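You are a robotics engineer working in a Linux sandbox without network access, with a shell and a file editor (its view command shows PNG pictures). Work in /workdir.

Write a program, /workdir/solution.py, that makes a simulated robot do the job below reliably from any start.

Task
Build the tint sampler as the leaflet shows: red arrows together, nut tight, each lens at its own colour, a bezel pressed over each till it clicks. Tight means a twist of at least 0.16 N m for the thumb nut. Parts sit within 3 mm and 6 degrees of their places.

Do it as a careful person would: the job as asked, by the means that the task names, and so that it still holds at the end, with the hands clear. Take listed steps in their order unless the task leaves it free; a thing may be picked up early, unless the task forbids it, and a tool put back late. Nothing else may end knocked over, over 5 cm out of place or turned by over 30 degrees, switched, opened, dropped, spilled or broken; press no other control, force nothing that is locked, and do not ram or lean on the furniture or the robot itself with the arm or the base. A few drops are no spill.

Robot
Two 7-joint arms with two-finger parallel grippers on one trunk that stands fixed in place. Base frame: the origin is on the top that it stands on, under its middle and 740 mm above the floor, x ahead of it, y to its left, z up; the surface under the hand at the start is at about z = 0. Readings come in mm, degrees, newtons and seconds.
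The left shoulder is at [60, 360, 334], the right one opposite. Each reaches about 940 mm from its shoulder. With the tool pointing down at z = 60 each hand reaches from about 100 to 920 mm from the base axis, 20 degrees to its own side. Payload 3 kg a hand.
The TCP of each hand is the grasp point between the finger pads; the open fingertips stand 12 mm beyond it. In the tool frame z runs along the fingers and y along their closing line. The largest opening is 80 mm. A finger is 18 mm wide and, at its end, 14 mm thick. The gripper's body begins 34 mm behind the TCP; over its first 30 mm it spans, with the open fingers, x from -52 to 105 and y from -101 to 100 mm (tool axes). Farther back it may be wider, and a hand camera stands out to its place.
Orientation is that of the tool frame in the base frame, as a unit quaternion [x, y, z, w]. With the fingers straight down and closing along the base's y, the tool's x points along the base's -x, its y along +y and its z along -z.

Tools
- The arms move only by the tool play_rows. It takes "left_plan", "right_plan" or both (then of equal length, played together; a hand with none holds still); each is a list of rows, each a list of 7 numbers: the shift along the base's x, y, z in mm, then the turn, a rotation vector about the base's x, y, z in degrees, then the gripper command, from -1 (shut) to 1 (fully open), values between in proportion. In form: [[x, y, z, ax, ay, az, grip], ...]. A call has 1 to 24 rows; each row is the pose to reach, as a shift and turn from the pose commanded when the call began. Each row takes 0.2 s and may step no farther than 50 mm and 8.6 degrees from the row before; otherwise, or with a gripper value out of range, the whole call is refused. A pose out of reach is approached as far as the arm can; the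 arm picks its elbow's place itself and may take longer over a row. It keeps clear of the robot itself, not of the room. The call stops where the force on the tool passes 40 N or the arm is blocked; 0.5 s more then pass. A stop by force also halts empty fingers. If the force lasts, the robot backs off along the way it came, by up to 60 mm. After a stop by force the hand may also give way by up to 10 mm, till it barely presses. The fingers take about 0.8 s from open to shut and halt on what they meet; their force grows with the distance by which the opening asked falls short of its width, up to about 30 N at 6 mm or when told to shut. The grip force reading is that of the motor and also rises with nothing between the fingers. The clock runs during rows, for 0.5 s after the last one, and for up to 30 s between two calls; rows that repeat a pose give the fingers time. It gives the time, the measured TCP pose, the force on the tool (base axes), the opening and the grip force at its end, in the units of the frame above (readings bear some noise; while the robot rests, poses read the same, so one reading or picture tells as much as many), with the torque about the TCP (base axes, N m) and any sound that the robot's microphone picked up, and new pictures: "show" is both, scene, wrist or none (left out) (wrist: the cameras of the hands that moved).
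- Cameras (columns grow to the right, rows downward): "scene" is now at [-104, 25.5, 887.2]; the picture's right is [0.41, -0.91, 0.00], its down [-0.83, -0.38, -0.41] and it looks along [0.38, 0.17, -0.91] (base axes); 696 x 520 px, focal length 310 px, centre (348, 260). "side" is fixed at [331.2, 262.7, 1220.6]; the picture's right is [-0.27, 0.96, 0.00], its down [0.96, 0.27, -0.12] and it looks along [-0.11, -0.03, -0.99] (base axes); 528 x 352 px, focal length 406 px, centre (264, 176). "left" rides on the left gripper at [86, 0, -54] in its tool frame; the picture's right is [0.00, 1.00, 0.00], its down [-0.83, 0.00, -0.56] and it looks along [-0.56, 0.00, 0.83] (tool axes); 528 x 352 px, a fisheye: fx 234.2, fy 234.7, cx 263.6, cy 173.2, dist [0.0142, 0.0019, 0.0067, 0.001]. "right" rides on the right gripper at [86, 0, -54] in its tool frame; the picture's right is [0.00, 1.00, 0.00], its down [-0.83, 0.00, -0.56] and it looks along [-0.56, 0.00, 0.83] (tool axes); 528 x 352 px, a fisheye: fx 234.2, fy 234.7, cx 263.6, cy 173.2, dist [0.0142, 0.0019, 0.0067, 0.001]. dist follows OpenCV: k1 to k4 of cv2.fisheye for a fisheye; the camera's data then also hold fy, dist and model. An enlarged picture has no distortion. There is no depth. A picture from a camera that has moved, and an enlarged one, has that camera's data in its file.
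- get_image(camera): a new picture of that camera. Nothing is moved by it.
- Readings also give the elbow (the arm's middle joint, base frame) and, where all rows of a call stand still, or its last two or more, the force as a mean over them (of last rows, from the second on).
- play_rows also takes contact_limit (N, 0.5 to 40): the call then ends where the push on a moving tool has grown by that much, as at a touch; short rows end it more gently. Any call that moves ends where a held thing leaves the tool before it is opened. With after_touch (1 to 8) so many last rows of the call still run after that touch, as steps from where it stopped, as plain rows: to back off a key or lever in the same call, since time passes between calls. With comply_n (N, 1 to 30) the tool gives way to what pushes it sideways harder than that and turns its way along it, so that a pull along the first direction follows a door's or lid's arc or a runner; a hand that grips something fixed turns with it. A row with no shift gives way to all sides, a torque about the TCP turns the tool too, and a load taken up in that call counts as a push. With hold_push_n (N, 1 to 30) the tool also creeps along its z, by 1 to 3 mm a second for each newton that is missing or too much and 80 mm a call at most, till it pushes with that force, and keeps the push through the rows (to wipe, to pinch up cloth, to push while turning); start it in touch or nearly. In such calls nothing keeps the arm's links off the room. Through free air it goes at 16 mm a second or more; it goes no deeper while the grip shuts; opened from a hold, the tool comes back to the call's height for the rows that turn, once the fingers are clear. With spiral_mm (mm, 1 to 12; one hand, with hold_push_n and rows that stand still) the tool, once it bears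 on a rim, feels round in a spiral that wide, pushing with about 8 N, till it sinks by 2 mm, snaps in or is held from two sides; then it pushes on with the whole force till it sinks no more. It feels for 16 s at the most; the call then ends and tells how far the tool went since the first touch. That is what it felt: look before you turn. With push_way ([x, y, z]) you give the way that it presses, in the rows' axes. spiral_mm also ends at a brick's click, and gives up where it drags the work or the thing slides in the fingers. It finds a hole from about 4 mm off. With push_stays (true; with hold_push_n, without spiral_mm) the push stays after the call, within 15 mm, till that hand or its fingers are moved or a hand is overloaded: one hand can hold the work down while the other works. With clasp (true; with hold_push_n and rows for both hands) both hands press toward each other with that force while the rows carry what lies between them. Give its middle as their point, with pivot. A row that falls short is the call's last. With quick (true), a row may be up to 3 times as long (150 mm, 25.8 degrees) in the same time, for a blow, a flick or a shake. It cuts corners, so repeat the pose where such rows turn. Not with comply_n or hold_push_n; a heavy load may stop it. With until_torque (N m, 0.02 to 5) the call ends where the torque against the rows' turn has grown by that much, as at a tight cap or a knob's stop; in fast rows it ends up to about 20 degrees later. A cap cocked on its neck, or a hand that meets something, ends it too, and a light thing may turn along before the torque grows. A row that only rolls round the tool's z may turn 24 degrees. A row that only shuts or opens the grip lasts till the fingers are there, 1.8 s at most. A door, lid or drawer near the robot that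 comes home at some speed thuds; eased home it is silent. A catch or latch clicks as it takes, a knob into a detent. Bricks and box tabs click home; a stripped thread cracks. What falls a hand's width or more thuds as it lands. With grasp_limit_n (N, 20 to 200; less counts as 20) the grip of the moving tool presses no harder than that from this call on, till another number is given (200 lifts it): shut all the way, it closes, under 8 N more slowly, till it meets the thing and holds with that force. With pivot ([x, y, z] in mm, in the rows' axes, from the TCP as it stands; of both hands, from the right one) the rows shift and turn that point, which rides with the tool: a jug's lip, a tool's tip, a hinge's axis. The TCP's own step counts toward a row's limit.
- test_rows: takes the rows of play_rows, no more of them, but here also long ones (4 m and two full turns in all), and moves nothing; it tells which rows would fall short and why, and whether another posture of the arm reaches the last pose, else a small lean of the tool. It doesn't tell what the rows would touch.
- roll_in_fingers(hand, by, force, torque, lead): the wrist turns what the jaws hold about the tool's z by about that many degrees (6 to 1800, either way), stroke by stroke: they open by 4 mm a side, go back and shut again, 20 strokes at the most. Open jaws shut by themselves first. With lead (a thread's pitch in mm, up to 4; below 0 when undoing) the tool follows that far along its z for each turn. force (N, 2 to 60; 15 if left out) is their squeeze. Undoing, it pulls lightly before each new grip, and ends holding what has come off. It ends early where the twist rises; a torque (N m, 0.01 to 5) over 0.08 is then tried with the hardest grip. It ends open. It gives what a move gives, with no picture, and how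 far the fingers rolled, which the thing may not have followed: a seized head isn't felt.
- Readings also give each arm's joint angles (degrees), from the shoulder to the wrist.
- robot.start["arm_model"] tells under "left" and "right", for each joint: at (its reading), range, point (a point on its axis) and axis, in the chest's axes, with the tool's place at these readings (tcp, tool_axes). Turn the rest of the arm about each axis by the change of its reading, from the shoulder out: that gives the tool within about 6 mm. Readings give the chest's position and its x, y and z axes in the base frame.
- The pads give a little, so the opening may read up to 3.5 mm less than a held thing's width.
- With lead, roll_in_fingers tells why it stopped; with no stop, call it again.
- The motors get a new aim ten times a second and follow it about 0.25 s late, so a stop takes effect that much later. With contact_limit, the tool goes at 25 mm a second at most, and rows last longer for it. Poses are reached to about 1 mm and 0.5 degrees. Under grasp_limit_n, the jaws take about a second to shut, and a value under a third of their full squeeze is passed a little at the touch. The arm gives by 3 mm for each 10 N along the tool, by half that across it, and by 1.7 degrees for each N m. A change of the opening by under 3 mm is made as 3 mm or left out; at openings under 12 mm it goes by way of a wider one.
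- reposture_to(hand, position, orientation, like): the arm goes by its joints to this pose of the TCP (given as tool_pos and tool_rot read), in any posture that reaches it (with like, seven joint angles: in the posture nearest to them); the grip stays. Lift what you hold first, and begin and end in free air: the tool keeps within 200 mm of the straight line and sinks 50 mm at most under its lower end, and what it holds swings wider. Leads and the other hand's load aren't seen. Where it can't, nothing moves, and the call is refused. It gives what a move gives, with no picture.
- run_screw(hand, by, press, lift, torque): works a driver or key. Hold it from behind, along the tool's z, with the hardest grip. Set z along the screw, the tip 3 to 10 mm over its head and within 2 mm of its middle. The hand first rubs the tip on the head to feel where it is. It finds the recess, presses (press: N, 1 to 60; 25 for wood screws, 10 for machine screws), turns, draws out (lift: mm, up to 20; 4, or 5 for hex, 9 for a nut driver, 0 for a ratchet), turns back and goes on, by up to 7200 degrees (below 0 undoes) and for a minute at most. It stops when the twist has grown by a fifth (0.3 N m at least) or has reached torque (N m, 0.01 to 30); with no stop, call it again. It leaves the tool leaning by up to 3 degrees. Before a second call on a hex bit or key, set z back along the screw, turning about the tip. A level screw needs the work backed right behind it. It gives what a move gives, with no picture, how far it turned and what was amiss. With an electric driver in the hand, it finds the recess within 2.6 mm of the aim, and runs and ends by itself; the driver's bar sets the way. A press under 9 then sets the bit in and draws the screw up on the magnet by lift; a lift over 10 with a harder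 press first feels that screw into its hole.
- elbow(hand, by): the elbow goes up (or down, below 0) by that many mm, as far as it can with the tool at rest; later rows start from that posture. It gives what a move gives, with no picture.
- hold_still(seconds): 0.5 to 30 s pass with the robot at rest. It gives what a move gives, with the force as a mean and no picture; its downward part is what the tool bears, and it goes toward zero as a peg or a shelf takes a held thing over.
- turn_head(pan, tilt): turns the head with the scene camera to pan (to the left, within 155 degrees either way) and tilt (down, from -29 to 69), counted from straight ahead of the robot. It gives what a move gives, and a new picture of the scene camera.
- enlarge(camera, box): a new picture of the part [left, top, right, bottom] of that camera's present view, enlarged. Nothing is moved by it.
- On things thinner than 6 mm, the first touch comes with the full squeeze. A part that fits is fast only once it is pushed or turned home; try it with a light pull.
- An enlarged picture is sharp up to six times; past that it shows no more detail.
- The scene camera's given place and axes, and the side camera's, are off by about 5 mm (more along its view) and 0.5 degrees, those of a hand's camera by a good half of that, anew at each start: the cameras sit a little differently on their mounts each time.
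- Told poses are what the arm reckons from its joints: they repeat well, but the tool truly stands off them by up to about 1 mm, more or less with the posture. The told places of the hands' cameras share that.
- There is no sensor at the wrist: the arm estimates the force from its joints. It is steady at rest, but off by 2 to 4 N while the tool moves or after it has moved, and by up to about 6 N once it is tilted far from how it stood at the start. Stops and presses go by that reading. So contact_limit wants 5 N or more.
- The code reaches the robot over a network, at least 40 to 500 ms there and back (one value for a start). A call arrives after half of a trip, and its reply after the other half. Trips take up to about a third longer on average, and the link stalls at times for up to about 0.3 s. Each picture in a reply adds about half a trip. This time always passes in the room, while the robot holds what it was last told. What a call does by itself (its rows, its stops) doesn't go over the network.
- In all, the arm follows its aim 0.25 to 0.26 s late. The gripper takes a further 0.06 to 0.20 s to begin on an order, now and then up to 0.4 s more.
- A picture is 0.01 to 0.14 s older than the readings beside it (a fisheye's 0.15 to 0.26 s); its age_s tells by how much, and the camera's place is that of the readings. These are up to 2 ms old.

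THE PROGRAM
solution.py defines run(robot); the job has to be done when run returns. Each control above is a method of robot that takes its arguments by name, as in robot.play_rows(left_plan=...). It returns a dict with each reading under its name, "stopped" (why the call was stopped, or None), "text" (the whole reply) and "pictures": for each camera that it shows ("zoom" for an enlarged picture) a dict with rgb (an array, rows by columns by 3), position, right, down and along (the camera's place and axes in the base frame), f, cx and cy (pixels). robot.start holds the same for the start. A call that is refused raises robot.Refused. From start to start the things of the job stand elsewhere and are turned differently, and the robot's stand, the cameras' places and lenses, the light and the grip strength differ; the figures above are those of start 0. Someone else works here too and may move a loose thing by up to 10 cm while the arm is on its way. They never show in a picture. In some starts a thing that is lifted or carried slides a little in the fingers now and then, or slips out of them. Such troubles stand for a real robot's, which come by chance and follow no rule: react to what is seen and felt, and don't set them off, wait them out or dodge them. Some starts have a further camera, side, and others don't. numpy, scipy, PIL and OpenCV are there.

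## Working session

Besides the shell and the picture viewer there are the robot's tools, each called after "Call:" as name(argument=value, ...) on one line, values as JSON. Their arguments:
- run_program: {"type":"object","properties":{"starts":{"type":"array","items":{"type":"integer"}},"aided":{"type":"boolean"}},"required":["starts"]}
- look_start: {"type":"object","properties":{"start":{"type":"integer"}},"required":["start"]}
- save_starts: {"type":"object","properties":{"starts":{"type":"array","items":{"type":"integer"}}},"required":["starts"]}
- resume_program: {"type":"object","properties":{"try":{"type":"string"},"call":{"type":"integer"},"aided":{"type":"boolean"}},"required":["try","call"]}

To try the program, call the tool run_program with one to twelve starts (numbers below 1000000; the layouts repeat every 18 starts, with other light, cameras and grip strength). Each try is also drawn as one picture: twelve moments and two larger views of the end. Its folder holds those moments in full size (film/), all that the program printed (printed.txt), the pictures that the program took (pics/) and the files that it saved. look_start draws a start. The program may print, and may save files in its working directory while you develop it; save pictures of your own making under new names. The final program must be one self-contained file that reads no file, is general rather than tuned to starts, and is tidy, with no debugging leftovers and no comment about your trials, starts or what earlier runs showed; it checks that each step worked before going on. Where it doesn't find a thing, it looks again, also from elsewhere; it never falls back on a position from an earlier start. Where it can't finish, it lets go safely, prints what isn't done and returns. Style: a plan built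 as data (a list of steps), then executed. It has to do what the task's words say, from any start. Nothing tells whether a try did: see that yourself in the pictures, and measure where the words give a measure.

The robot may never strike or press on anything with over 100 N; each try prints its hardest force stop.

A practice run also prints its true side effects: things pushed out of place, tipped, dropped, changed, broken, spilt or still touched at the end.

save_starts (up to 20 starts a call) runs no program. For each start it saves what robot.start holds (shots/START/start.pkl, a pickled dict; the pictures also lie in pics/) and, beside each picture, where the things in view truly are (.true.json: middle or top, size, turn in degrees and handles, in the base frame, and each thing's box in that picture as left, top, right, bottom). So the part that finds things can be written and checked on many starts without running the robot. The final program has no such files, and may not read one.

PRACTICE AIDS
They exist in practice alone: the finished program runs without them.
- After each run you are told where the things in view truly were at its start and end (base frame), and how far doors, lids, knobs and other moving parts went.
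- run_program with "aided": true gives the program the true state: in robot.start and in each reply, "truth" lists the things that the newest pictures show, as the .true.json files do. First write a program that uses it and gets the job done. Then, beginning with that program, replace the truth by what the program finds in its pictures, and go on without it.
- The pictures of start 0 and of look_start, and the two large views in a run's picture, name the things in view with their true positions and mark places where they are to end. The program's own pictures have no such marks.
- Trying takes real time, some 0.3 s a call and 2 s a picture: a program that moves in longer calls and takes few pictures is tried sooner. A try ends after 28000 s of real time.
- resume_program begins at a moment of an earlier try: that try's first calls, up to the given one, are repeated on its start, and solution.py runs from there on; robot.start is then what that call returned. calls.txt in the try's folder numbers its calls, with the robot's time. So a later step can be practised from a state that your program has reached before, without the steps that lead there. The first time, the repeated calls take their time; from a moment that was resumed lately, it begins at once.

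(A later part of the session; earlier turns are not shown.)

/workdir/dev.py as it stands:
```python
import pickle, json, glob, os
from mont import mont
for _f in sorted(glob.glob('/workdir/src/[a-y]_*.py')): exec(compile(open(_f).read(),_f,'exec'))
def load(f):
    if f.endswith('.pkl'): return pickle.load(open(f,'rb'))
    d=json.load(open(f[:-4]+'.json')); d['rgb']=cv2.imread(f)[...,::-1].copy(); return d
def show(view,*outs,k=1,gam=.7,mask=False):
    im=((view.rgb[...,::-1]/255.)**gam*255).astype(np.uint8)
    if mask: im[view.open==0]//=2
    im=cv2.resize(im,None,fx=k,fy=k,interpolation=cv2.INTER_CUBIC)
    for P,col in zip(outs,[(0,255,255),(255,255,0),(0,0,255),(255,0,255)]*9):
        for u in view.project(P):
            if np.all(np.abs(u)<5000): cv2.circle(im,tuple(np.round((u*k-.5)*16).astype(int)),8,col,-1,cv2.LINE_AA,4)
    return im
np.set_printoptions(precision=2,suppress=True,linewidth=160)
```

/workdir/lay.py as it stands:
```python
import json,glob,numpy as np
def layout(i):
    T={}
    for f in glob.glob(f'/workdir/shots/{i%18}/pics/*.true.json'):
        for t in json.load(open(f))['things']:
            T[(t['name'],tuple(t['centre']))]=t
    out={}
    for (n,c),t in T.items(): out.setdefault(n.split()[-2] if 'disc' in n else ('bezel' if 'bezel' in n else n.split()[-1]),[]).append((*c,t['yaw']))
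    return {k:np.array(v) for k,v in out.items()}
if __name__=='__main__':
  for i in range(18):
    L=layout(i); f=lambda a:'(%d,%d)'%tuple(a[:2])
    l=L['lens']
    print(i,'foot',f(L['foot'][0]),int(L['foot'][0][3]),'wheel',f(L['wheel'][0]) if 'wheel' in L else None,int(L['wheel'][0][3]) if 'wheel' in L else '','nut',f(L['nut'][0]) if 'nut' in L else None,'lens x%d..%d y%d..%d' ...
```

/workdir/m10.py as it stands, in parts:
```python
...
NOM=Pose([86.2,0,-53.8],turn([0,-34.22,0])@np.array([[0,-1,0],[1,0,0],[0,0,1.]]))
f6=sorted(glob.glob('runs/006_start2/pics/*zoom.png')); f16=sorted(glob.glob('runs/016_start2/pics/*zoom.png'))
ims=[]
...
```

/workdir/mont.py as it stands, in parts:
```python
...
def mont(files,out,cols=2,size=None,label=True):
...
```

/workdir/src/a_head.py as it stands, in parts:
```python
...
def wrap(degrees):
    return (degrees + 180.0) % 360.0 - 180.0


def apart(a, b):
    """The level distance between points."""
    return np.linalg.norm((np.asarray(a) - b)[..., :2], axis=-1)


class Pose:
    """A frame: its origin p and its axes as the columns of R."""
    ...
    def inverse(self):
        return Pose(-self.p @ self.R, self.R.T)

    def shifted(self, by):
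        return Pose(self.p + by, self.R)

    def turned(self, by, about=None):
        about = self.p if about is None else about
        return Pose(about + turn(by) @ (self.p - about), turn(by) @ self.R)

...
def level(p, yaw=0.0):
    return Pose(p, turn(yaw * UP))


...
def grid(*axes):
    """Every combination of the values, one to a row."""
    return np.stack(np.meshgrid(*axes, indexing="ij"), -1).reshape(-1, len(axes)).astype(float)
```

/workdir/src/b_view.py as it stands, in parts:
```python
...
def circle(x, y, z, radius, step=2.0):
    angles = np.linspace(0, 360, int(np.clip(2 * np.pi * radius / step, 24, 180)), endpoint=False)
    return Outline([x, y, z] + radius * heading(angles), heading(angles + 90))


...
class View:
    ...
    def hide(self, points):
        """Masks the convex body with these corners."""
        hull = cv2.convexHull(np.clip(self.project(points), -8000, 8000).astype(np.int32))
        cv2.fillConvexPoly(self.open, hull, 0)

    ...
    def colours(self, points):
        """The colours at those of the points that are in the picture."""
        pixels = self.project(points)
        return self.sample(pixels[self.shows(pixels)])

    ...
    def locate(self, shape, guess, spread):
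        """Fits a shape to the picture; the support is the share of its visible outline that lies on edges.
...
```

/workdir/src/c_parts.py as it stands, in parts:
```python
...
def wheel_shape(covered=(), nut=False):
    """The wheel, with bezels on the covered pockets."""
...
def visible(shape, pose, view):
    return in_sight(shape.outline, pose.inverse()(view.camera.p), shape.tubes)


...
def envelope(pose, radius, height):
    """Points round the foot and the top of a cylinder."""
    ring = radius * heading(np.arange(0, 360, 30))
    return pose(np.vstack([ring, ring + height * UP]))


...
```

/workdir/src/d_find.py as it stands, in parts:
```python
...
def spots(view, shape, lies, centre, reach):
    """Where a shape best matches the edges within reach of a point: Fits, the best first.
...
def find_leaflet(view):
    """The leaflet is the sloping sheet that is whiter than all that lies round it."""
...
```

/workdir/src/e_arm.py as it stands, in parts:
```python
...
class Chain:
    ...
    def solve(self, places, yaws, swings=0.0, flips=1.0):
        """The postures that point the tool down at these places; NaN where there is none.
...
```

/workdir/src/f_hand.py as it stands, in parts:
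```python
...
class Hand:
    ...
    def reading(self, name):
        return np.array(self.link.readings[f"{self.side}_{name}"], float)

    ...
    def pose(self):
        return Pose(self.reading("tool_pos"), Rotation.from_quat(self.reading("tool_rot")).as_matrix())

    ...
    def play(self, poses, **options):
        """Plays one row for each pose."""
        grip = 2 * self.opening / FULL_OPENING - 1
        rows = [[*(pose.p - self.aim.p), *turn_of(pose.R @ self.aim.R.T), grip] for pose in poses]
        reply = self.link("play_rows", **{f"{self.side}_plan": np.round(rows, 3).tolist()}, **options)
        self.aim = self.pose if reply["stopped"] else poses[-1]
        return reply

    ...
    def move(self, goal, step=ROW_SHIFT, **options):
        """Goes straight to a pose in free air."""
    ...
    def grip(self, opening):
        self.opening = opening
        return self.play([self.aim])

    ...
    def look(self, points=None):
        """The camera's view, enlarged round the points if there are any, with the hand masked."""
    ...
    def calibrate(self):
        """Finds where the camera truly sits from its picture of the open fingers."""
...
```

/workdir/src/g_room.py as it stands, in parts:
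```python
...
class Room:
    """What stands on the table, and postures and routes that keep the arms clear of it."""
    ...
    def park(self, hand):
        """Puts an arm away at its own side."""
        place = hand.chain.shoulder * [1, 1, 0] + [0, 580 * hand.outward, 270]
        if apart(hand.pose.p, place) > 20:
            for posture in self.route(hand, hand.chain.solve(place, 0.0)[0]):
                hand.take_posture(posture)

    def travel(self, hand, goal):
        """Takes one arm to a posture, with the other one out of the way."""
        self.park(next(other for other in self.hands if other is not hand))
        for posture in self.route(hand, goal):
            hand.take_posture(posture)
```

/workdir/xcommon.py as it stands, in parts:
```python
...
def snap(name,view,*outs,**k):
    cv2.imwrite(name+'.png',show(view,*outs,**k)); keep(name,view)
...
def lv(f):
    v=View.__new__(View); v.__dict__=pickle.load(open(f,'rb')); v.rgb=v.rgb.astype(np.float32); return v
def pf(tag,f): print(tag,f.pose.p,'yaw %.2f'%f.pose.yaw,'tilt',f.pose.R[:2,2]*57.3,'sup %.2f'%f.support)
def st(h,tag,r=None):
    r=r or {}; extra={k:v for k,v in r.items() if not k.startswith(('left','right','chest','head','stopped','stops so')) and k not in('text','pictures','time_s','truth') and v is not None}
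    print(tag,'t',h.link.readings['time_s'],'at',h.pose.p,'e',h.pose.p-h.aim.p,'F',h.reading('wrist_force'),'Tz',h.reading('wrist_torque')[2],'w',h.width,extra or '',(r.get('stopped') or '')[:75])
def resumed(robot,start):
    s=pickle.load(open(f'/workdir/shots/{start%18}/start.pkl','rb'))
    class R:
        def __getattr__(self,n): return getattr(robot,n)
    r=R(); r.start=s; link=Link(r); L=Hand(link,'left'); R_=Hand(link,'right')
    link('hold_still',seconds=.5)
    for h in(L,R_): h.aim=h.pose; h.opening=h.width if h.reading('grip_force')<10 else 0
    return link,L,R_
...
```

```bash
cd /workdir; ls runs/013*/*.pkl runs/015*/*.pkl runs/016*/*.pkl runs/011*/*.pkl runs/010*/*.pkl | sed 's/.*runs\///; s/_start2\//:/; s/.pkl//' | tr '\n' ' '; cat > t7.py <<'E'
exec(open('xcommon.py').read())
d='runs/013_start2/'
v=lv(d+'l0a.pkl'); print({k:(getattr(x,'shape',x)) for k,x in v.__dict__.items()})
ims=[show(lv(d+k+'.pkl')) for k in ('l0a','l0b','l0e','l7e','b3a','b3b','b3c','b3e')]
mont(ims,'v/a.png',4,400)
E
python t7.py
```

```text
010:mounts 010:p0 010:p1 010:p2 010:p3 010:q0 010:q1 010:q2 010:q3 010:w0 010:w1 010:w2 010:w3 011:W 011:W2 011:l0a 011:l0b 011:l0c 011:l0d 011:l0e 011:l1a 011:l1b 011:l1c 011:l1d 011:l1e 011:l2a 011:l2b 011:l2c 011:l2d 011:l2e 011:l3a 011:l3b 011:l3c 011:l3d 011:l3e 013:b1a 013:b1b 013:b1c 013:b1e 013:b2a 013:b2b 013:b2c 013:b2e 013:b3a 013:b3b 013:b3c 013:b3e 013:l0a 013:l0b 013:l0e 013:l4a 013:l4b 013:l4e 013:l5a 013:l5b 013:l5e 013:l6a 013:l6b 013:l6e 013:l7a 013:l7b 013:l7e 015:h20 015:h36 015:h8 015:h80 015:in 015:u36 015:u8 016:p200_0 016:p200_1 016:p200_2 016:p200_3 016:p85_0 016:p85_1 016:p85_2 016:p85_3 016:q200_0 016:q200_1 016:q200_2 016:q200_3 016:q85_0 016:q85_1 016:q85_2 016:q85_3 {'rgb': (528, 528, 3), 'tones': (528, 528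, 3), 'camera': <dev.Pose object at 0x7fd9be15b390>, 'focal': (2,), 'centre': (2,), 'fisheye': None, 'size': (2,), 'open': (528, 528), 'tool': <dev.Pose object at 0x7fd9be15b9d0>}
```

View /workdir/v/a.png

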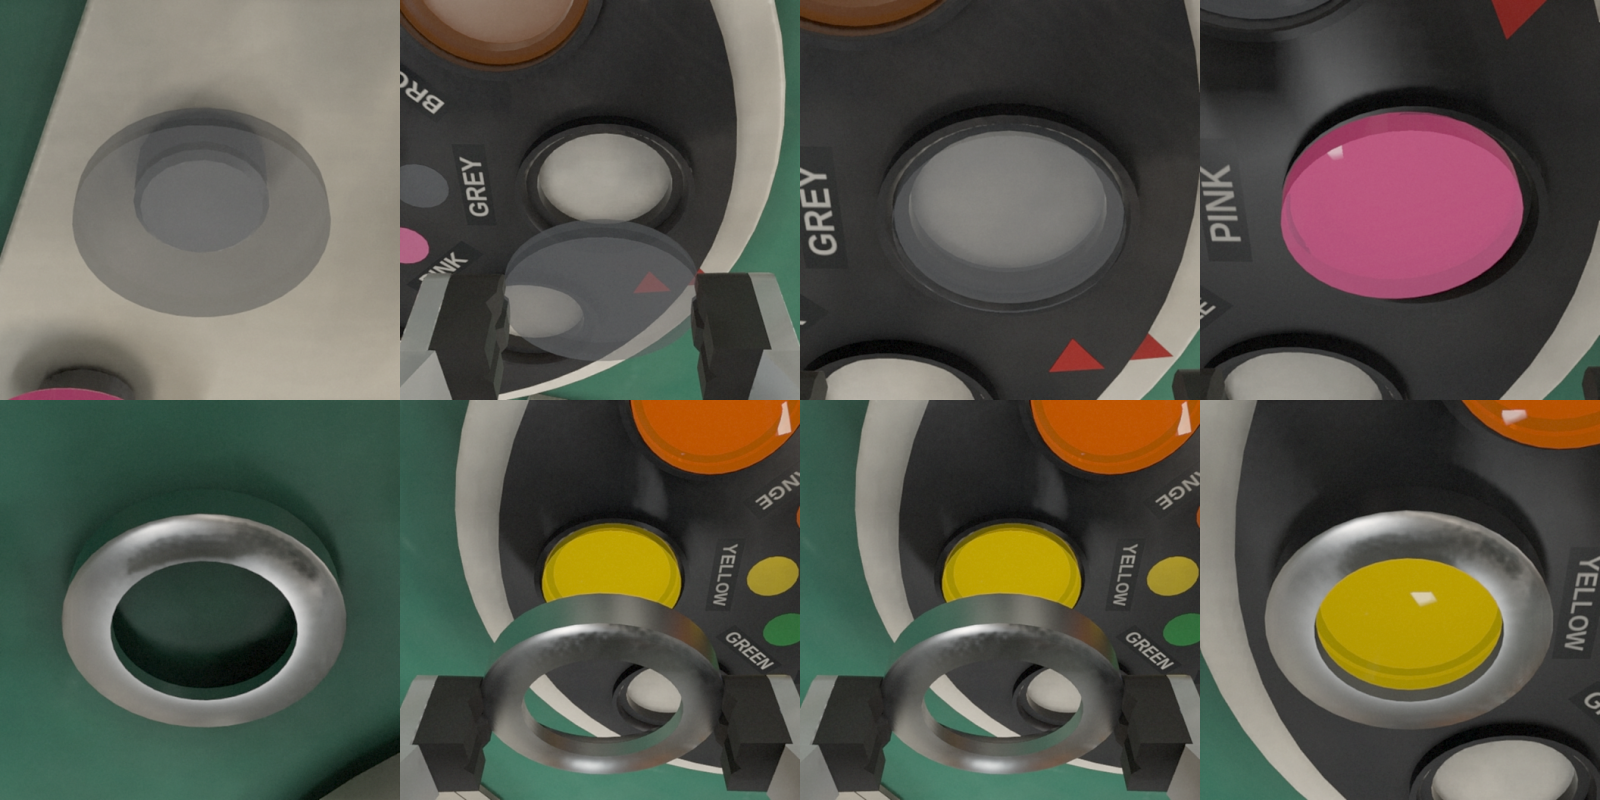

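```bash
cd /workdir; cat > t7.py <<'E'
exec(open('xcommon.py').read())
import time
W=level([340.3,179.3,22],178.1)
ims=[]
def mask(v,width):
    tool=v.tool
    for side in (-1, 1):
        outward = np.array([1, side, 1])
        pad = grid([-9.5, 9.5], width / 2 + np.array([-0.5, 15.0]), [-7.0, 10.0])
        root = grid([-12.0, 12.0], width / 2 + np.array([10.0, 30.0]), [-36.0])
        v.hide(tool(pad * outward)); v.hide(tool(np.vstack([pad[pad[:, 2] < 0], root]) * outward))
for d,names in (('runs/011_start2/',['l0','l1','l2','l3']),('runs/013_start2/',['l0','l7','l6','l5','b3','b2','b1'])):
  for n in names:
    kind='lens' if n[0]=='l' else 'bezel'; S=SHAPES[kind]; k=int(n[1])
    v=lv(d+n+'a.pkl'); v.open[:]=1; t=time.time()
    s=spots(v,S,[level([0,0,20 if kind=='lens' else 0])],v.tool.p,30)[0]
    f=v.locate(S,s.pose,np.array([1,1,.7,.1,.1,.1])); print(n,'spot',s.pose.p,'%.2f'%s.support,end=' '); pf('a',f)
    v=lv(d+n+'b.pkl'); v.open[:]=1; mask(v,38 if kind=='lens' else 51)
    g=level(v.tool([0,0,12.5 if kind=='lens' else 14.3])); f=v.locate(S,g,np.array([1.5,1.5,.7,1,1,.1])); print('   held',v.tool.inverse()(f.pose.p),f.pose.R[:2,2]*57.3,'%.2f'%f.support,end=' ')
    ims.append(show(v,f.pose(visible(S,f.pose,v).points)))
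    f=v.locate(wheel_shape(nut=True),W,np.array([1.5,1.5,.7,.1,.1,1])); print('wheel',f.pose.p,'%.2f %.2f'%(f.pose.yaw,f.support))
    v=lv(d+n+'e.pkl'); v.open[:]=1; w=v.locate(wheel_shape(nut=True,covered=[k] if kind=='bezel' else []),W,np.array([1.5,1.5,.7,.1,.1,1]))
    f=v.locate(S,w.pose@Pose(POCKETS[k]),np.array([1.5,1.5,1,3,3,.1])); print('   seated',w.pose.inverse()(f.pose.p)-POCKETS[k],'tilt %.1f sup %.2f'%(f.pose.tilt,f.support),'wheel',w.pose.p,'%.2f'%w.support,'%.1fs'%(time.time()-t))
mont(ims,'v/a.png',4,400)
E
python t7.py
```

```text
l0 spot [301.67 -84.67  20.  ] 0.77 a [301.59 -85.39  21.53] yaw -0.00 tilt [ 0.03 -0.01] sup 0.99
   held [-2.17 -0.61 12.35] [-0.23  1.  ] 0.33 wheel [341.22 179.57  22.82] 178.12 0.68
   seated [0.12 1.35 1.13] tilt 1.2 sup 0.70 wheel [341.84 179.53  22.32] 0.78 0.8s
l1 spot [ 227.86 -151.     20.  ] 0.77 a [ 227.61 -150.69   21.15] yaw -0.00 tilt [ 0.02 -0.03] sup 0.99
   held [-0.42 -0.38 13.54] [ 0.11 -0.3 ] 0.98 wheel [340.25 179.89  22.47] 178.62 0.78
   seated [-0.04  0.32  0.47] tilt 0.1 sup 0.79 wheel [339.93 179.99  22.27] 0.83 0.8s
l2 spot [ 303.  -225.4   20. ] 0.80 a [ 301.64 -226.01   21.27] yaw -0.00 tilt [ 0.   -0.03] sup 0.99
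   held [ 0.37 -0.39 13.54] [0.22 0.1 ] 0.99 wheel [340.35 179.35  22.69] 179.19 0.63
   seated [0.51 0.17 0.76] tilt 0.2 sup 0.83 wheel [340.22 179.28  22.36] 0.64 0.8s
l3 spot [240.18  -9.93  20.  ] 0.82 a [239.83 -11.13  21.09] yaw 0.00 tilt [ 0.04 -0.02] sup 1.00
   held [-0.24  0.09 13.73] [1.15 0.39] 0.99 wheel [340.63 179.26  22.79] 179.38 0.66
   seated [0.01 0.32 0.73] tilt 0.2 sup 0.84 wheel [341.22 178.98  22.73] 0.65 0.8s
l0 spot [301.78 -84.57  20.  ] 0.78 a [301.66 -85.44  21.33] yaw -0.00 tilt [0.03 0.  ] sup 0.99
   held [-2.07  0.09 12.78] [0.03 0.13] 0.97 wheel [341.23 179.5   22.69] 178.09 0.79
   seated [0.06 0.13 0.73] tilt 0.1 sup 0.83 wheel [341.26 180.    22.65] 0.82 0.7s
l7 spot [303.1  -14.66  20.  ] 0.83 a [302.49 -15.25  21.11] yaw -0.00 tilt [ 0.03 -0.  ] sup 0.99
   held [-0.87  0.09 12.25] [ 0.72 -0.08] 0.99 wheel [341.27 179.61  22.66] 177.89 0.64
   seated [-1.19  2.99  2.45] tilt 6.8 sup 0.98 wheel [340.93 179.8   22.35] 0.48 0.8s
l6 spot [231.02 -85.32  20.  ] 0.85 a [230.89 -85.41  20.96] yaw 0.00 tilt [ 0.04 -0.02] sup 0.98
   held [-0.48 -0.15 12.13] [0.3  0.06] 0.99 wheel [340.91 179.93  22.44] 177.70 0.46
   seated [ 0.1  -0.05  0.6 ] tilt 0.2 sup 0.87 wheel [340.72 180.2   22.01] 0.60 0.8s
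l5 spot [ 297.68 -158.47   20.  ] 0.77 a [ 297.3  -157.96   21.11] yaw -0.00 tilt [ 0.   -0.04] sup 1.00
   held [-0.28 -0.14 12.16] [-0.06 -0.12] 0.99 wheel [340.48 180.47  22.44] 177.74 0.58
   seated [ 0.21 -0.04  0.73] tilt 0.2 sup 0.87 wheel [340.94 180.1   21.96] 0.67 0.8s
b3 spot [401.33   5.51   0.  ] 0.74 a [400.28   4.95   0.61] yaw -0.00 tilt [0.04 0.  ] sup 0.98
   held [-1.12 -0.13 14.64] [ 0.1  -0.11] 0.97 wheel [340.32 179.27  22.77] 178.04 0.54
   seated [ 0.03 -0.01  0.03] tilt 0.2 sup 0.97 wheel [340.96 178.84  22.7 ] 0.95 0.9s
b2 spot [ 402.21 -323.46    0.  ] 0.79 a [ 401.35 -323.81    0.5 ] yaw 0.00 tilt [ 0.07 -0.04] sup 0.99
   held [ 0.09 -0.08 14.44] [ 0.27 -0.08] 0.95 wheel [340.11 179.4   22.61] 177.62 0.48
   seated [0.21 0.03 0.24] tilt 0.6 sup 0.98 wheel [340.71 179.59  24.44] 0.67 0.8s
b1 spot [ 400.61 -106.94    0.  ] 0.81 a [ 399.82 -107.03    0.47] yaw 0.00 tilt [ 0.07 -0.06] sup 0.99
   held [-0.23 -0.04 14.07] [0.17 0.09] 0.95 wheel [340.01 180.59  22.65] 177.70 0.54
   seated [ 2.78 -1.54  2.92] tilt 4.0 sup 0.99 wheel [343.94 181.42  22.18] 0.43 0.8s
```

View /workdir/v/a.png

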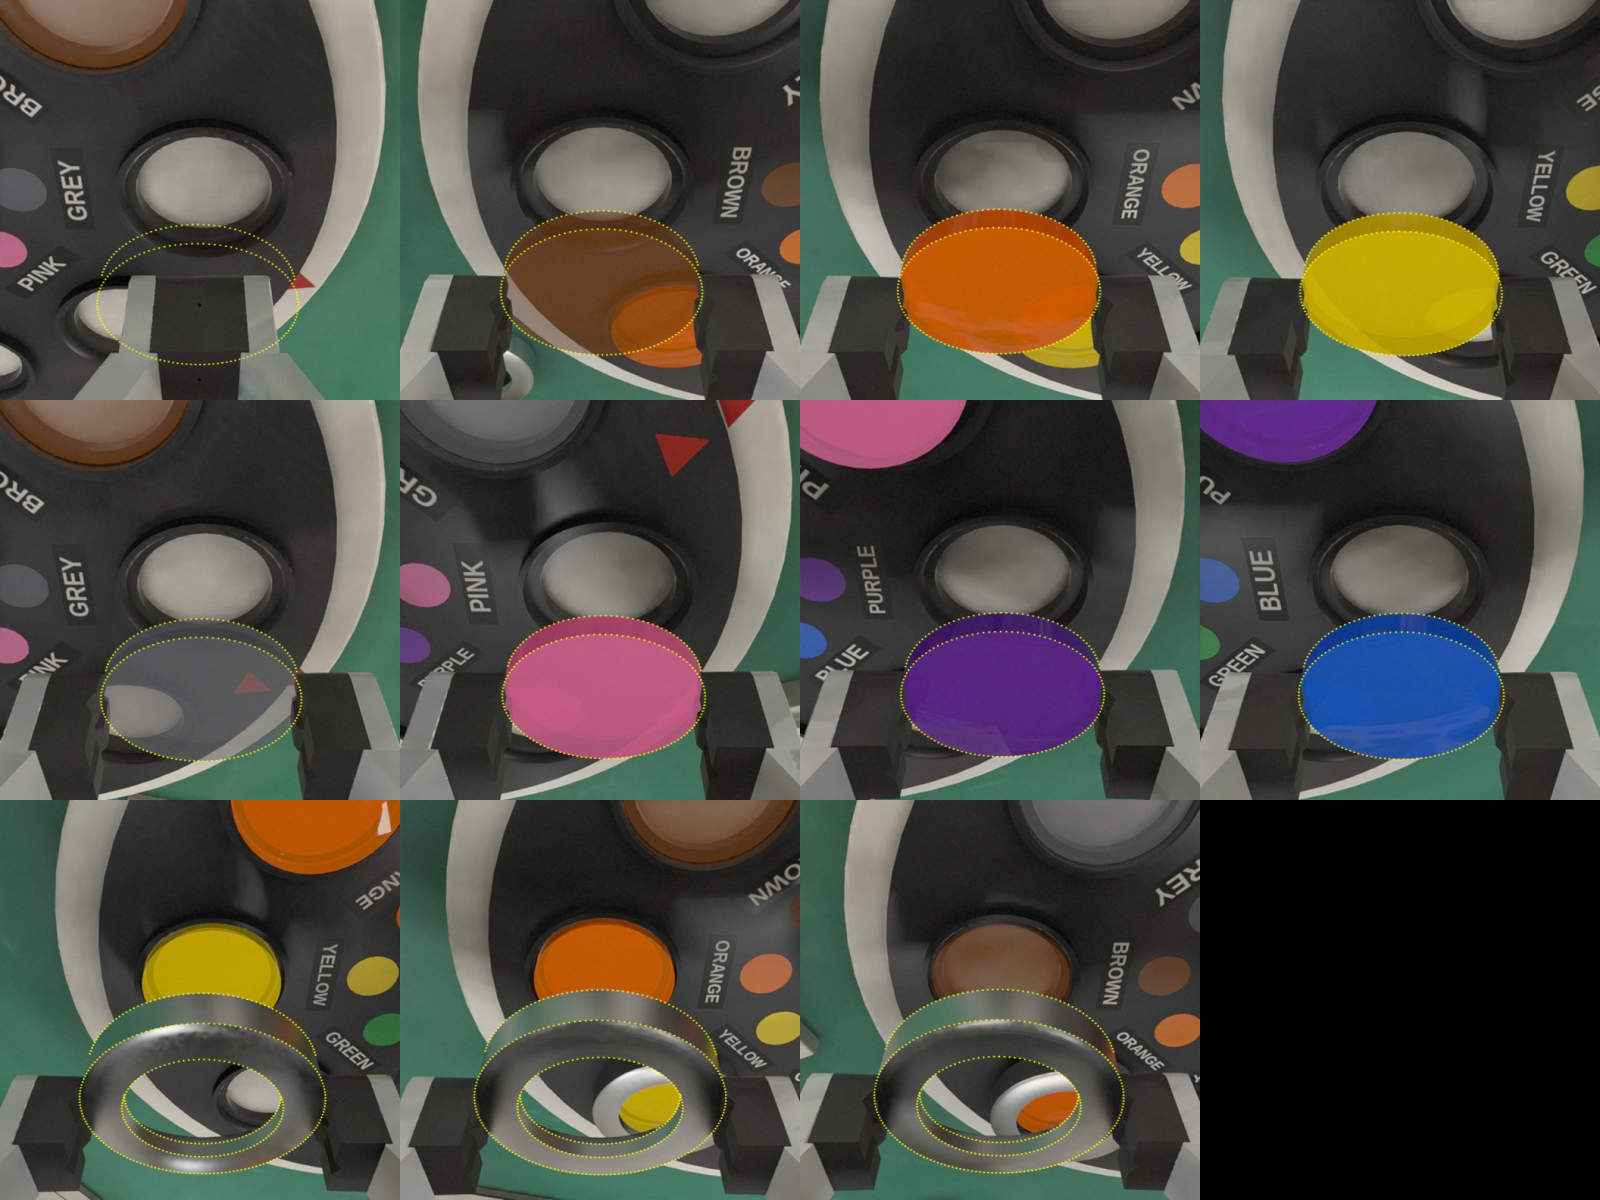

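```bash
cd /workdir; cat > t8.py <<'E'
exec(open('xcommon.py').read())
from lay import layout
D=sorted(glob.glob('runs/02[012]_start*'))
C=grid([100,500],[-600,-200,200,600],[0])
def tint(view,pose):
    ring=lambda radii,z: pose(np.vstack([circle(0,0,z,r).points for r in radii]))
    own=view.colours(ring((13,15,17),LENS_EDGE)); around=view.colours(ring((24,30,36),0))
    return np.median(own,0),np.percentile(around,80,axis=0)
for d in D:
    n=int(d.split('start')[1]); L=layout(n); print('==',n,n%18); o=[]
    views=[(lv(f'{d}/s{k}.pkl'),c) for k,c in enumerate(C)]
    if n==27: views=[(lv(f'{d}/r{k}.pkl'),c) for k,c in enumerate(grid([100,400],[-600],[0]))]
    for v,c in views:
        for s in spots(v,SHAPES['lens'],[level([0,0,20])],c,200):
            if s.support>.5 and apart(L['lens'][:,:3],s.pose.p).min()<22: o.append((s,*tint(v,s.pose)))
    o.sort(key=lambda a:np.arctan2(*(np.log(a[1]/a[2])@[[1,-.5],[-1,-.5],[0,1]])))
    print(' '.join('%s'%(100*a[1]/a[2]).round().astype(int) for a in o), o[0][2])
    best=None
    for v,c in [(lv(f'{d}/{h}{k}.pkl'),c) for h,sg in (('l',1),) for k,c in enumerate(grid([100,400],[sg*600],[0]))]+views*(n!=27):
        for s in spots(v,SHAPES['wheel'],[level([0,0,0],y) for y in range(0,45,5)],c,200)[:1]:
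            if best is None or s.support>best[0].support: best=(s,v)
    s,v=best; f=v.locate(SHAPES['wheel'],s.pose,np.array([3,3,.5,.05,.05,3])); 
    k=round(wrap(L['wheel'][0][3]-90-f.pose.yaw)/45); P=f.pose.turned(45*k*UP)
    cols=np.array([np.median(v.colours(P(circle(*dt,4).points)),0) for dt in DOTS]) if f.support>.5 else np.ones((8,3))
    print(' wheel %.2f %.2f'%(s.support,f.support),P.p-L['wheel'][0][:3],'%.1f'%wrap(L['wheel'][0][3]-90-P.yaw),' '.join(str(c) for c in (100*cols/cols.max(0)).round().astype(int)),cols.max(0).round())
E
python t8.py 2>&1 | sed 's/  */ /g; s/\[ /[/g'
```

```text
== 20 2
[15 75 30] [6 29 90] [45 15 83] [98 37 67] [65 65 65] [67 57 52] [96 33 0] [101 91 1] [199.58 196.25 183.57]
 wheel 0.72 0.71 [0.74 -0.11 -12.06] 0.4 [45 51 50] [52 40 28] [96 58 25] [98 100 25] [33 80 41] [34 59 100] [56 40 83] [100 66 84] [175. 154. 161.]
== 18 0
[14 76 30] [60 61 62] [5 27 88] [33 11 64] [99 36 65] [63 55 51] [97 32 1] [94 80 1] [162.61 163.16 157.1 ]
 wheel 0.72 0.76 [-2.3 -0.51 -11.4 ] -0.2 [42 48 51] [49 38 29] [100 58 27] [99 100 23] [26 72 37] [24 48 100] [48 31 81] [94 55 78] [197. 176. 175.]
== 22 4
[16 77 29] [7 29 91] [48 16 85] [100 42 71] [67 66 65] [70 58 51] [102 37 1] [98 35 0] [105 95 1] [187.23 178. 156.88]
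 wheel 0.72 0.78 [-0.54 -2.6 -11.65] 0.5 [44 48 48] [50 35 22] [97 55 21] [99 100 24] [32 76 38] [32 54 100] [54 35 81] [100 60 81] [211. 190. 186.]
== 25 7
[18 80 32] [9 39 102] [39 13 70] [103 47 79] [70 68 67] [75 66 58] [96 35 0] [100 91 2] [209.47 198.04 180.26]
 wheel 0.69 0.77 [-2.07 0.4 -11.67] -0.2 [48 53 52] [55 42 28] [97 60 26] [98 100 25] [32 80 38] [29 55 100] [55 32 83] [100 63 84] [211. 183. 183.]
== 26 8
[71 71 71] [17 80 33] [9 35 96] [41 14 74] [105 54 85] [104 46 1] [98 87 2] [220.59 219.53 208.86]
 wheel 0.71 0.69 [0.54 0.97 -12.18] -0.3 [49 55 59] [57 45 35] [96 62 31] [98 100 31] [35 83 46] [34 57 100] [60 40 95] [100 69 96] [175. 152. 135.]
== 27 9
[14 75 30] [6 30 97] [8 30 96] [61 62 64] [61 62 64] [35 12 69] [108 40 73] [103 39 69] [69 59 54] [100 35 6] [101 33 1] [114 98 1] [162.37 164.98 156.52]
Traceback (most recent call last):
 File "/workdir/t8.py", line 22, in <module>
 s,v=best; f=v.locate(SHAPES['wheel'],s.pose,np.array([3,3,.5,.05,.05,3]));
 ^^^
TypeError: cannot unpack non-iterable NoneType object
```

```bash
cd /workdir; sed -n '40,90p' runs/008*/calls.txt | cut -c1-150; grep -v '^$' runs/008*/printed.txt | cut -c1-190 | tail -32
```

```text
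40 59.8 s play_rows
41 63.1 s play_rows
42 64.4 s hold_still
43 65.8 s play_rows
44 67.2 s play_rows
45 68.6 s play_rows
46 70.5 s play_rows
47 73.9 s play_rows
48 75.2 s play_rows
49 77.8 s play_rows
50 79.5 s play_rows
51 81.3 s play_rows
52 83.9 s play_rows
53 87.3 s play_rows
54 88.7 s play_rows
55 94.9 s play_rows
56 96.2 s play_rows
57 99.7 s play_rows
58 101.3 s play_rows
59 106.7 s play_rows
60 108.1 s play_rows
61 111.5 s play_rows
62 113.1 s play_rows
63 117.7 s play_rows
64 119.5 s play_rows
65 122.8 s play_rows
66 124.2 s play_rows
67 127.8 s play_rows
68 129.6 s play_rows
69 132.9 s play_rows
70 134.4 s play_rows
71 139.0 s play_rows
72 140.8 s play_rows
73 144.2 s play_rows
74 145.8 s play_rows
75 148.8 s play_rows
76 149.1 s enlarge
77 150.5 s hold_still
78 151.9 s play_rows
79 153.7 s play_rows
80 153.9 s enlarge
cal 0.77
Traceback (most recent call last):
  File "solution.py", line 9, in run
    go(L,pointing_down([340,180,0]-40*heading(yaw)*-1+UP*190,yaw)); L.play([L.aim]*2)
    ~~^^^^^^^^^^^^^^^^^^^^^^^^^^^^^^^^^^^^^^^^^^^^^^^^^^^^^^^^^^^^
  File "<string>", line 11, in go
  File "/workdir/src/e_arm.py", line 149, in repose
    reply = self.link("reposture_to", hand=self.name, position=goal.p.tolist(), like=np.asarray(posture).tolist(),
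  File "/workdir/src/e_arm.py", line 66, in __call__
    reply = getattr(self.robot, control)(**arguments)
Refused: it found no way there; nothing moved
```

```bash
cd /workdir; cat > solution.py <<'E'
exec(open('/workdir/xcommon.py').read())
def run(robot):
    link,L,R=resumed(robot,2); room=Room([L,R])
    L.move(L.aim.shifted([0,0,220-L.aim.p[2]]))
    room.park(L); room.park(R); print(R.calibrate())
    q=R.chain.solve([340,180,130],0)[0]; q[6]=0
    room.travel(R,q); print(R.posture,R.pose.yaw)
    v=R.look(envelope(level([340,180,46]),45,15)); f=v.locate(SHAPES['nut'],level([340,180,46.5]),np.array([2,2,1,.1,.1,.1])); pf('nut',f)
    snap('n',v,f.pose(visible(SHAPES['nut'],f.pose,v).points))
    R.grip(44); R.move(Pose(f.pose.p+16*UP,R.aim.R)); st(R,'down'); R.grip(0); st(R,'grip'); print(R.reading('grip_force'))
    def twist(by,step,**o):
        n=int(np.ceil(abs(by)/step)); a=R.aim
        return R.play([a.turned(UP*by*k/n).shifted(UP*1.25/360*by*k/n) for k in range(1,n+1)],**o)
    for k in range(6):
        r=twist(15,5); print('undo %.0f'%R.pose.yaw,R.reading('wrist_torque'),R.reading('wrist_force'),r.get('heard'),r['stopped'])
    for k in range(36):
        r=twist(-6,3); print('%.0f'%R.pose.yaw,R.reading('wrist_torque')[2],r.get('heard') or '',r['stopped'] or '',end=' | ')
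    print(R.reading('wrist_force'),R.posture)
    R.grip(44); R.move(R.aim.shifted(60*UP))
E
```

```text
(no output)
```

Call:
resume_program(try="008_start2", call=80)

```text
start 2: the program crashed; ended at 157 s after 2 calls; force stops 0; side effects: none; picture: runs/023_start2/film.png
truly, at the start (base frame, mm): sampler foot middle [340.0, 180.0, 29.0], turned -90.0 degrees; lens wheel middle [403.0, 507.0, 12.0], turned 179.0 degrees; tinted lens disc middle [300.0, -85.0, 23.0], turned -90.0 degrees; tinted lens disc middle [227.0, -151.0, 23.0], turned -88.0 degrees; tinted lens disc middle [301.0, -226.0, 23.0], turned -88.0 degrees; tinted lens disc middle [238.0, -11.0, 23.0], turned -113.0 degrees; tinted lens disc middle [227.0, -228.0, 23.0], turned -94.0 degrees; tinted lens disc middle [296.0, -158.0, 23.0], turned -81.0 degrees; tinted lens disc middle [230.0, -85.0, 23.0], turned -99.0 degrees; tinted lens disc middle [300.0, -15.0, 23.0], turned -90.0 degrees; thumb nut middle [455.0, 336.0, 8.0], turned -85.0 degrees; bezel ring middle [399.0, 6.0, 5.0], turned -5.0 degrees; bezel ring middle [129.0, 68.0, 5.0], turned -114.0 degrees; bezel ring middle [401.0, -324.0, 5.0], turned 94.0 degrees; bezel ring middle [399.0, -107.0, 5.0], turned 165.0 degrees; bezel ring middle [490.0, -15.0, 5.0], turned 155.0 degrees
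truly, at the end (base frame, mm): sampler foot middle [340.0, 180.0, 29.0], turned -90.0 degrees; lens wheel middle [340.0, 180.0, 34.0], turned -91.0 degrees; tinted lens disc middle [300.0, -85.0, 23.0], turned -90.0 degrees; tinted lens disc middle [227.0, -151.0, 23.0], turned -88.0 degrees; tinted lens disc middle [301.0, -226.0, 23.0], turned -88.0 degrees; tinted lens disc middle [238.0, -11.0, 23.0], turned -113.0 degrees; tinted lens disc middle [227.0, -228.0, 23.0], turned -94.0 degrees; tinted lens disc middle [296.0, -158.0, 23.0], turned -81.0 degrees; tinted lens disc middle [230.0, -85.0, 23.0], turned -99.0 degrees; tinted lens disc middle [300.0, -15.0, 23.0], turned -90.0 degrees; thumb nut middle [340.0, 180.0, 54.0], turned -101.0 degrees; bezel ring middle [399.0, 6.0, 5.0], turned -5.0 degrees; bezel ring middle [129.0, 68.0, 5.0], turned -114.0 degrees; bezel ring middle [401.0, -324.0, 5.0], turned 94.0 degrees; bezel ring middle [399.0, -107.0, 5.0], turned 165.0 degrees; bezel ring middle [490.0, -15.0, 5.0], turned 155.0 degrees
Traceback (most recent call last):
  File "solution.py", line 5, in run
    room.park(L); room.park(R); print(R.calibrate())
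    ~~~~~~~~~^^^
  File "/workdir/src/g_room.py", line 140, in park
    for posture in self.route(hand, hand.chain.solve(place, 0.0)[0]):
                   ~~~~~~~~~~^^^^^^^^^^^^^^^^^^^^^^^^^^^^^^^^^^^^^^^
  File "/workdir/src/g_room.py", line 134, in route
    raise Setback(f"there is no clear route for the {hand.side} arm")
dev.Setback: there is no clear route for the left arm
```

```bash
cd /workdir; sed -i 's/    L.move(L.aim.shifted(\[0,0,220-L.aim.p\[2\]\]))/    print(L.pose.p,L.posture); room.leaflet=level([600,300,0]); L.move(L.aim.shifted([0,0,120-L.aim.p[2]]))/' solution.py; grep -c leaflet solution.py; python - <<'E'
exec(open('/workdir/xcommon.py').read())
v=lv('runs/020_start20/s.pkl'); f=find_leaflet(v); print(f.pose.p,f.pose.yaw)
E
```

```text
1
[575. 171.   0.] 0.0
```

```bash
cd /workdir; sed -i 's/level(\[600,300,0\])/level([575,171,0])/' solution.py
```

```text
(no output)
```

Call:
resume_program(try="008_start2", call=80)

```text
start 2: the program ran to its end; ended at 243 s after 61 calls; force stops 0; side effects: none; picture: runs/024_start2/film.png
truly, at the start (base frame, mm): sampler foot middle [340.0, 180.0, 29.0], turned -90.0 degrees; lens wheel middle [403.0, 507.0, 12.0], turned 179.0 degrees; tinted lens disc middle [300.0, -85.0, 23.0], turned -90.0 degrees; tinted lens disc middle [227.0, -151.0, 23.0], turned -88.0 degrees; tinted lens disc middle [301.0, -226.0, 23.0], turned -88.0 degrees; tinted lens disc middle [238.0, -11.0, 23.0], turned -113.0 degrees; tinted lens disc middle [227.0, -228.0, 23.0], turned -94.0 degrees; tinted lens disc middle [296.0, -158.0, 23.0], turned -81.0 degrees; tinted lens disc middle [230.0, -85.0, 23.0], turned -99.0 degrees; tinted lens disc middle [300.0, -15.0, 23.0], turned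 -90.0 degrees; thumb nut middle [455.0, 336.0, 8.0], turned -85.0 degrees; bezel ring middle [399.0, 6.0, 5.0], turned -5.0 degrees; bezel ring middle [129.0, 68.0, 5.0], turned -114.0 degrees; bezel ring middle [401.0, -324.0, 5.0], turned 94.0 degrees; bezel ring middle [399.0, -107.0, 5.0], turned 165.0 degrees; bezel ring middle [490.0, -15.0, 5.0], turned 155.0 degrees
truly, at the end (base frame, mm): sampler foot middle [340.0, 180.0, 29.0], turned -90.0 degrees; lens wheel middle [340.0, 180.0, 34.0], turned -91.0 degrees; tinted lens disc middle [300.0, -85.0, 23.0], turned -90.0 degrees; tinted lens disc middle [227.0, -151.0, 23.0], turned -88.0 degrees; tinted lens disc middle [301.0, -226.0, 23.0], turned -88.0 degrees; tinted lens disc middle [238.0, -11.0, 23.0], turned -113.0 degrees; tinted lens disc middle [227.0, -228.0, 23.0], turned -94.0 degrees; tinted lens disc middle [296.0, -158.0, 23.0], turned -81.0 degrees; tinted lens disc middle [230.0, -85.0, 23.0], turned -99.0 degrees; tinted lens disc middle [300.0, -15.0, 23.0], turned -90.0 degrees; thumb nut middle [340.0, 180.0, 54.0], turned -115.0 degrees; bezel ring middle [399.0, 6.0, 5.0], turned -5.0 degrees; bezel ring middle [129.0, 68.0, 5.0], turned -114.0 degrees; bezel ring middle [401.0, -324.0, 5.0], turned 94.0 degrees; bezel ring middle [399.0, -107.0, 5.0], turned 165.0 degrees; bezel ring middle [490.0, -15.0, 5.0], turned 155.0 degrees
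[339.3 179.2 182.7] [ 150.8   52.7 -108.5  162.1   60.4   60.   -56.9]
True
[ 61.5  26.2   1.2 114.4  -1.2  39.6   1.1] -117.7386045448659
nut [339.45 180.19  45.41] yaw 0.00 tilt [0. 0.] sup 0.86
down t 183.6 at [339.2 180.3  61.1] e [0. 0. 0.] F [-1.  -0.8  0.7] Tz -0.01 w 44.1  
grip t 185.0 at [339.6 180.1  61.2] e [ 0.4 -0.2  0.1] F [ 1.5 -1.   1. ] Tz 0.12 w 28.5  
39.7
undo -103 [-0.17 -0.19  0.1 ] [-0.6  0.8  1.1] None None
undo -88 [ 0.1  -0.18  0.1 ] [-0.9 -0.3  0.4] None None
undo -73 [ 0.   -0.13  0.03] [-0.9  0.4  0.4] None None
undo -58 [ 0.03 -0.32  0.01] [-1.3 -0.5 -0.3] None None
undo -43 [-0.08 -0.09  0.14] [-0.3 -0.3  0.9] None None
undo -28 [ 0.   -0.31 -0.01] [-1.4 -0.6  1.1] None None
-34 -0.03   | -40 0.1   | -46 0.03   | -52 0.06   | -58 0.04   | -64 0.14   | -70 0.07   | -75 0.08   | -81 -0.01   | -88 0.05   | -93 -0.02   | -100 0.12   | -106 0.06   | -112 0.16   | -117 0.2   | -123 0.28   | -129 0.27   | -134 0.66   | -141 0.68   | -147 0.42   | -154 0.29   | -159 0.34   | -164 0.75   | -171 0.58   | -177 0.52   | 177 0.35   | 171 0.43   | 166 0.86   | 159 0.48   | 153 0.42   | 147 0.34   | 141 0.38   | 135 0.73   | 129 0.57   | 123 0.4   | 117 0.38   | [ 0.2  0.3 -0.7] [ 84.9  36.8 -22.2 112.8  23.7  34.9 110.1]
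```

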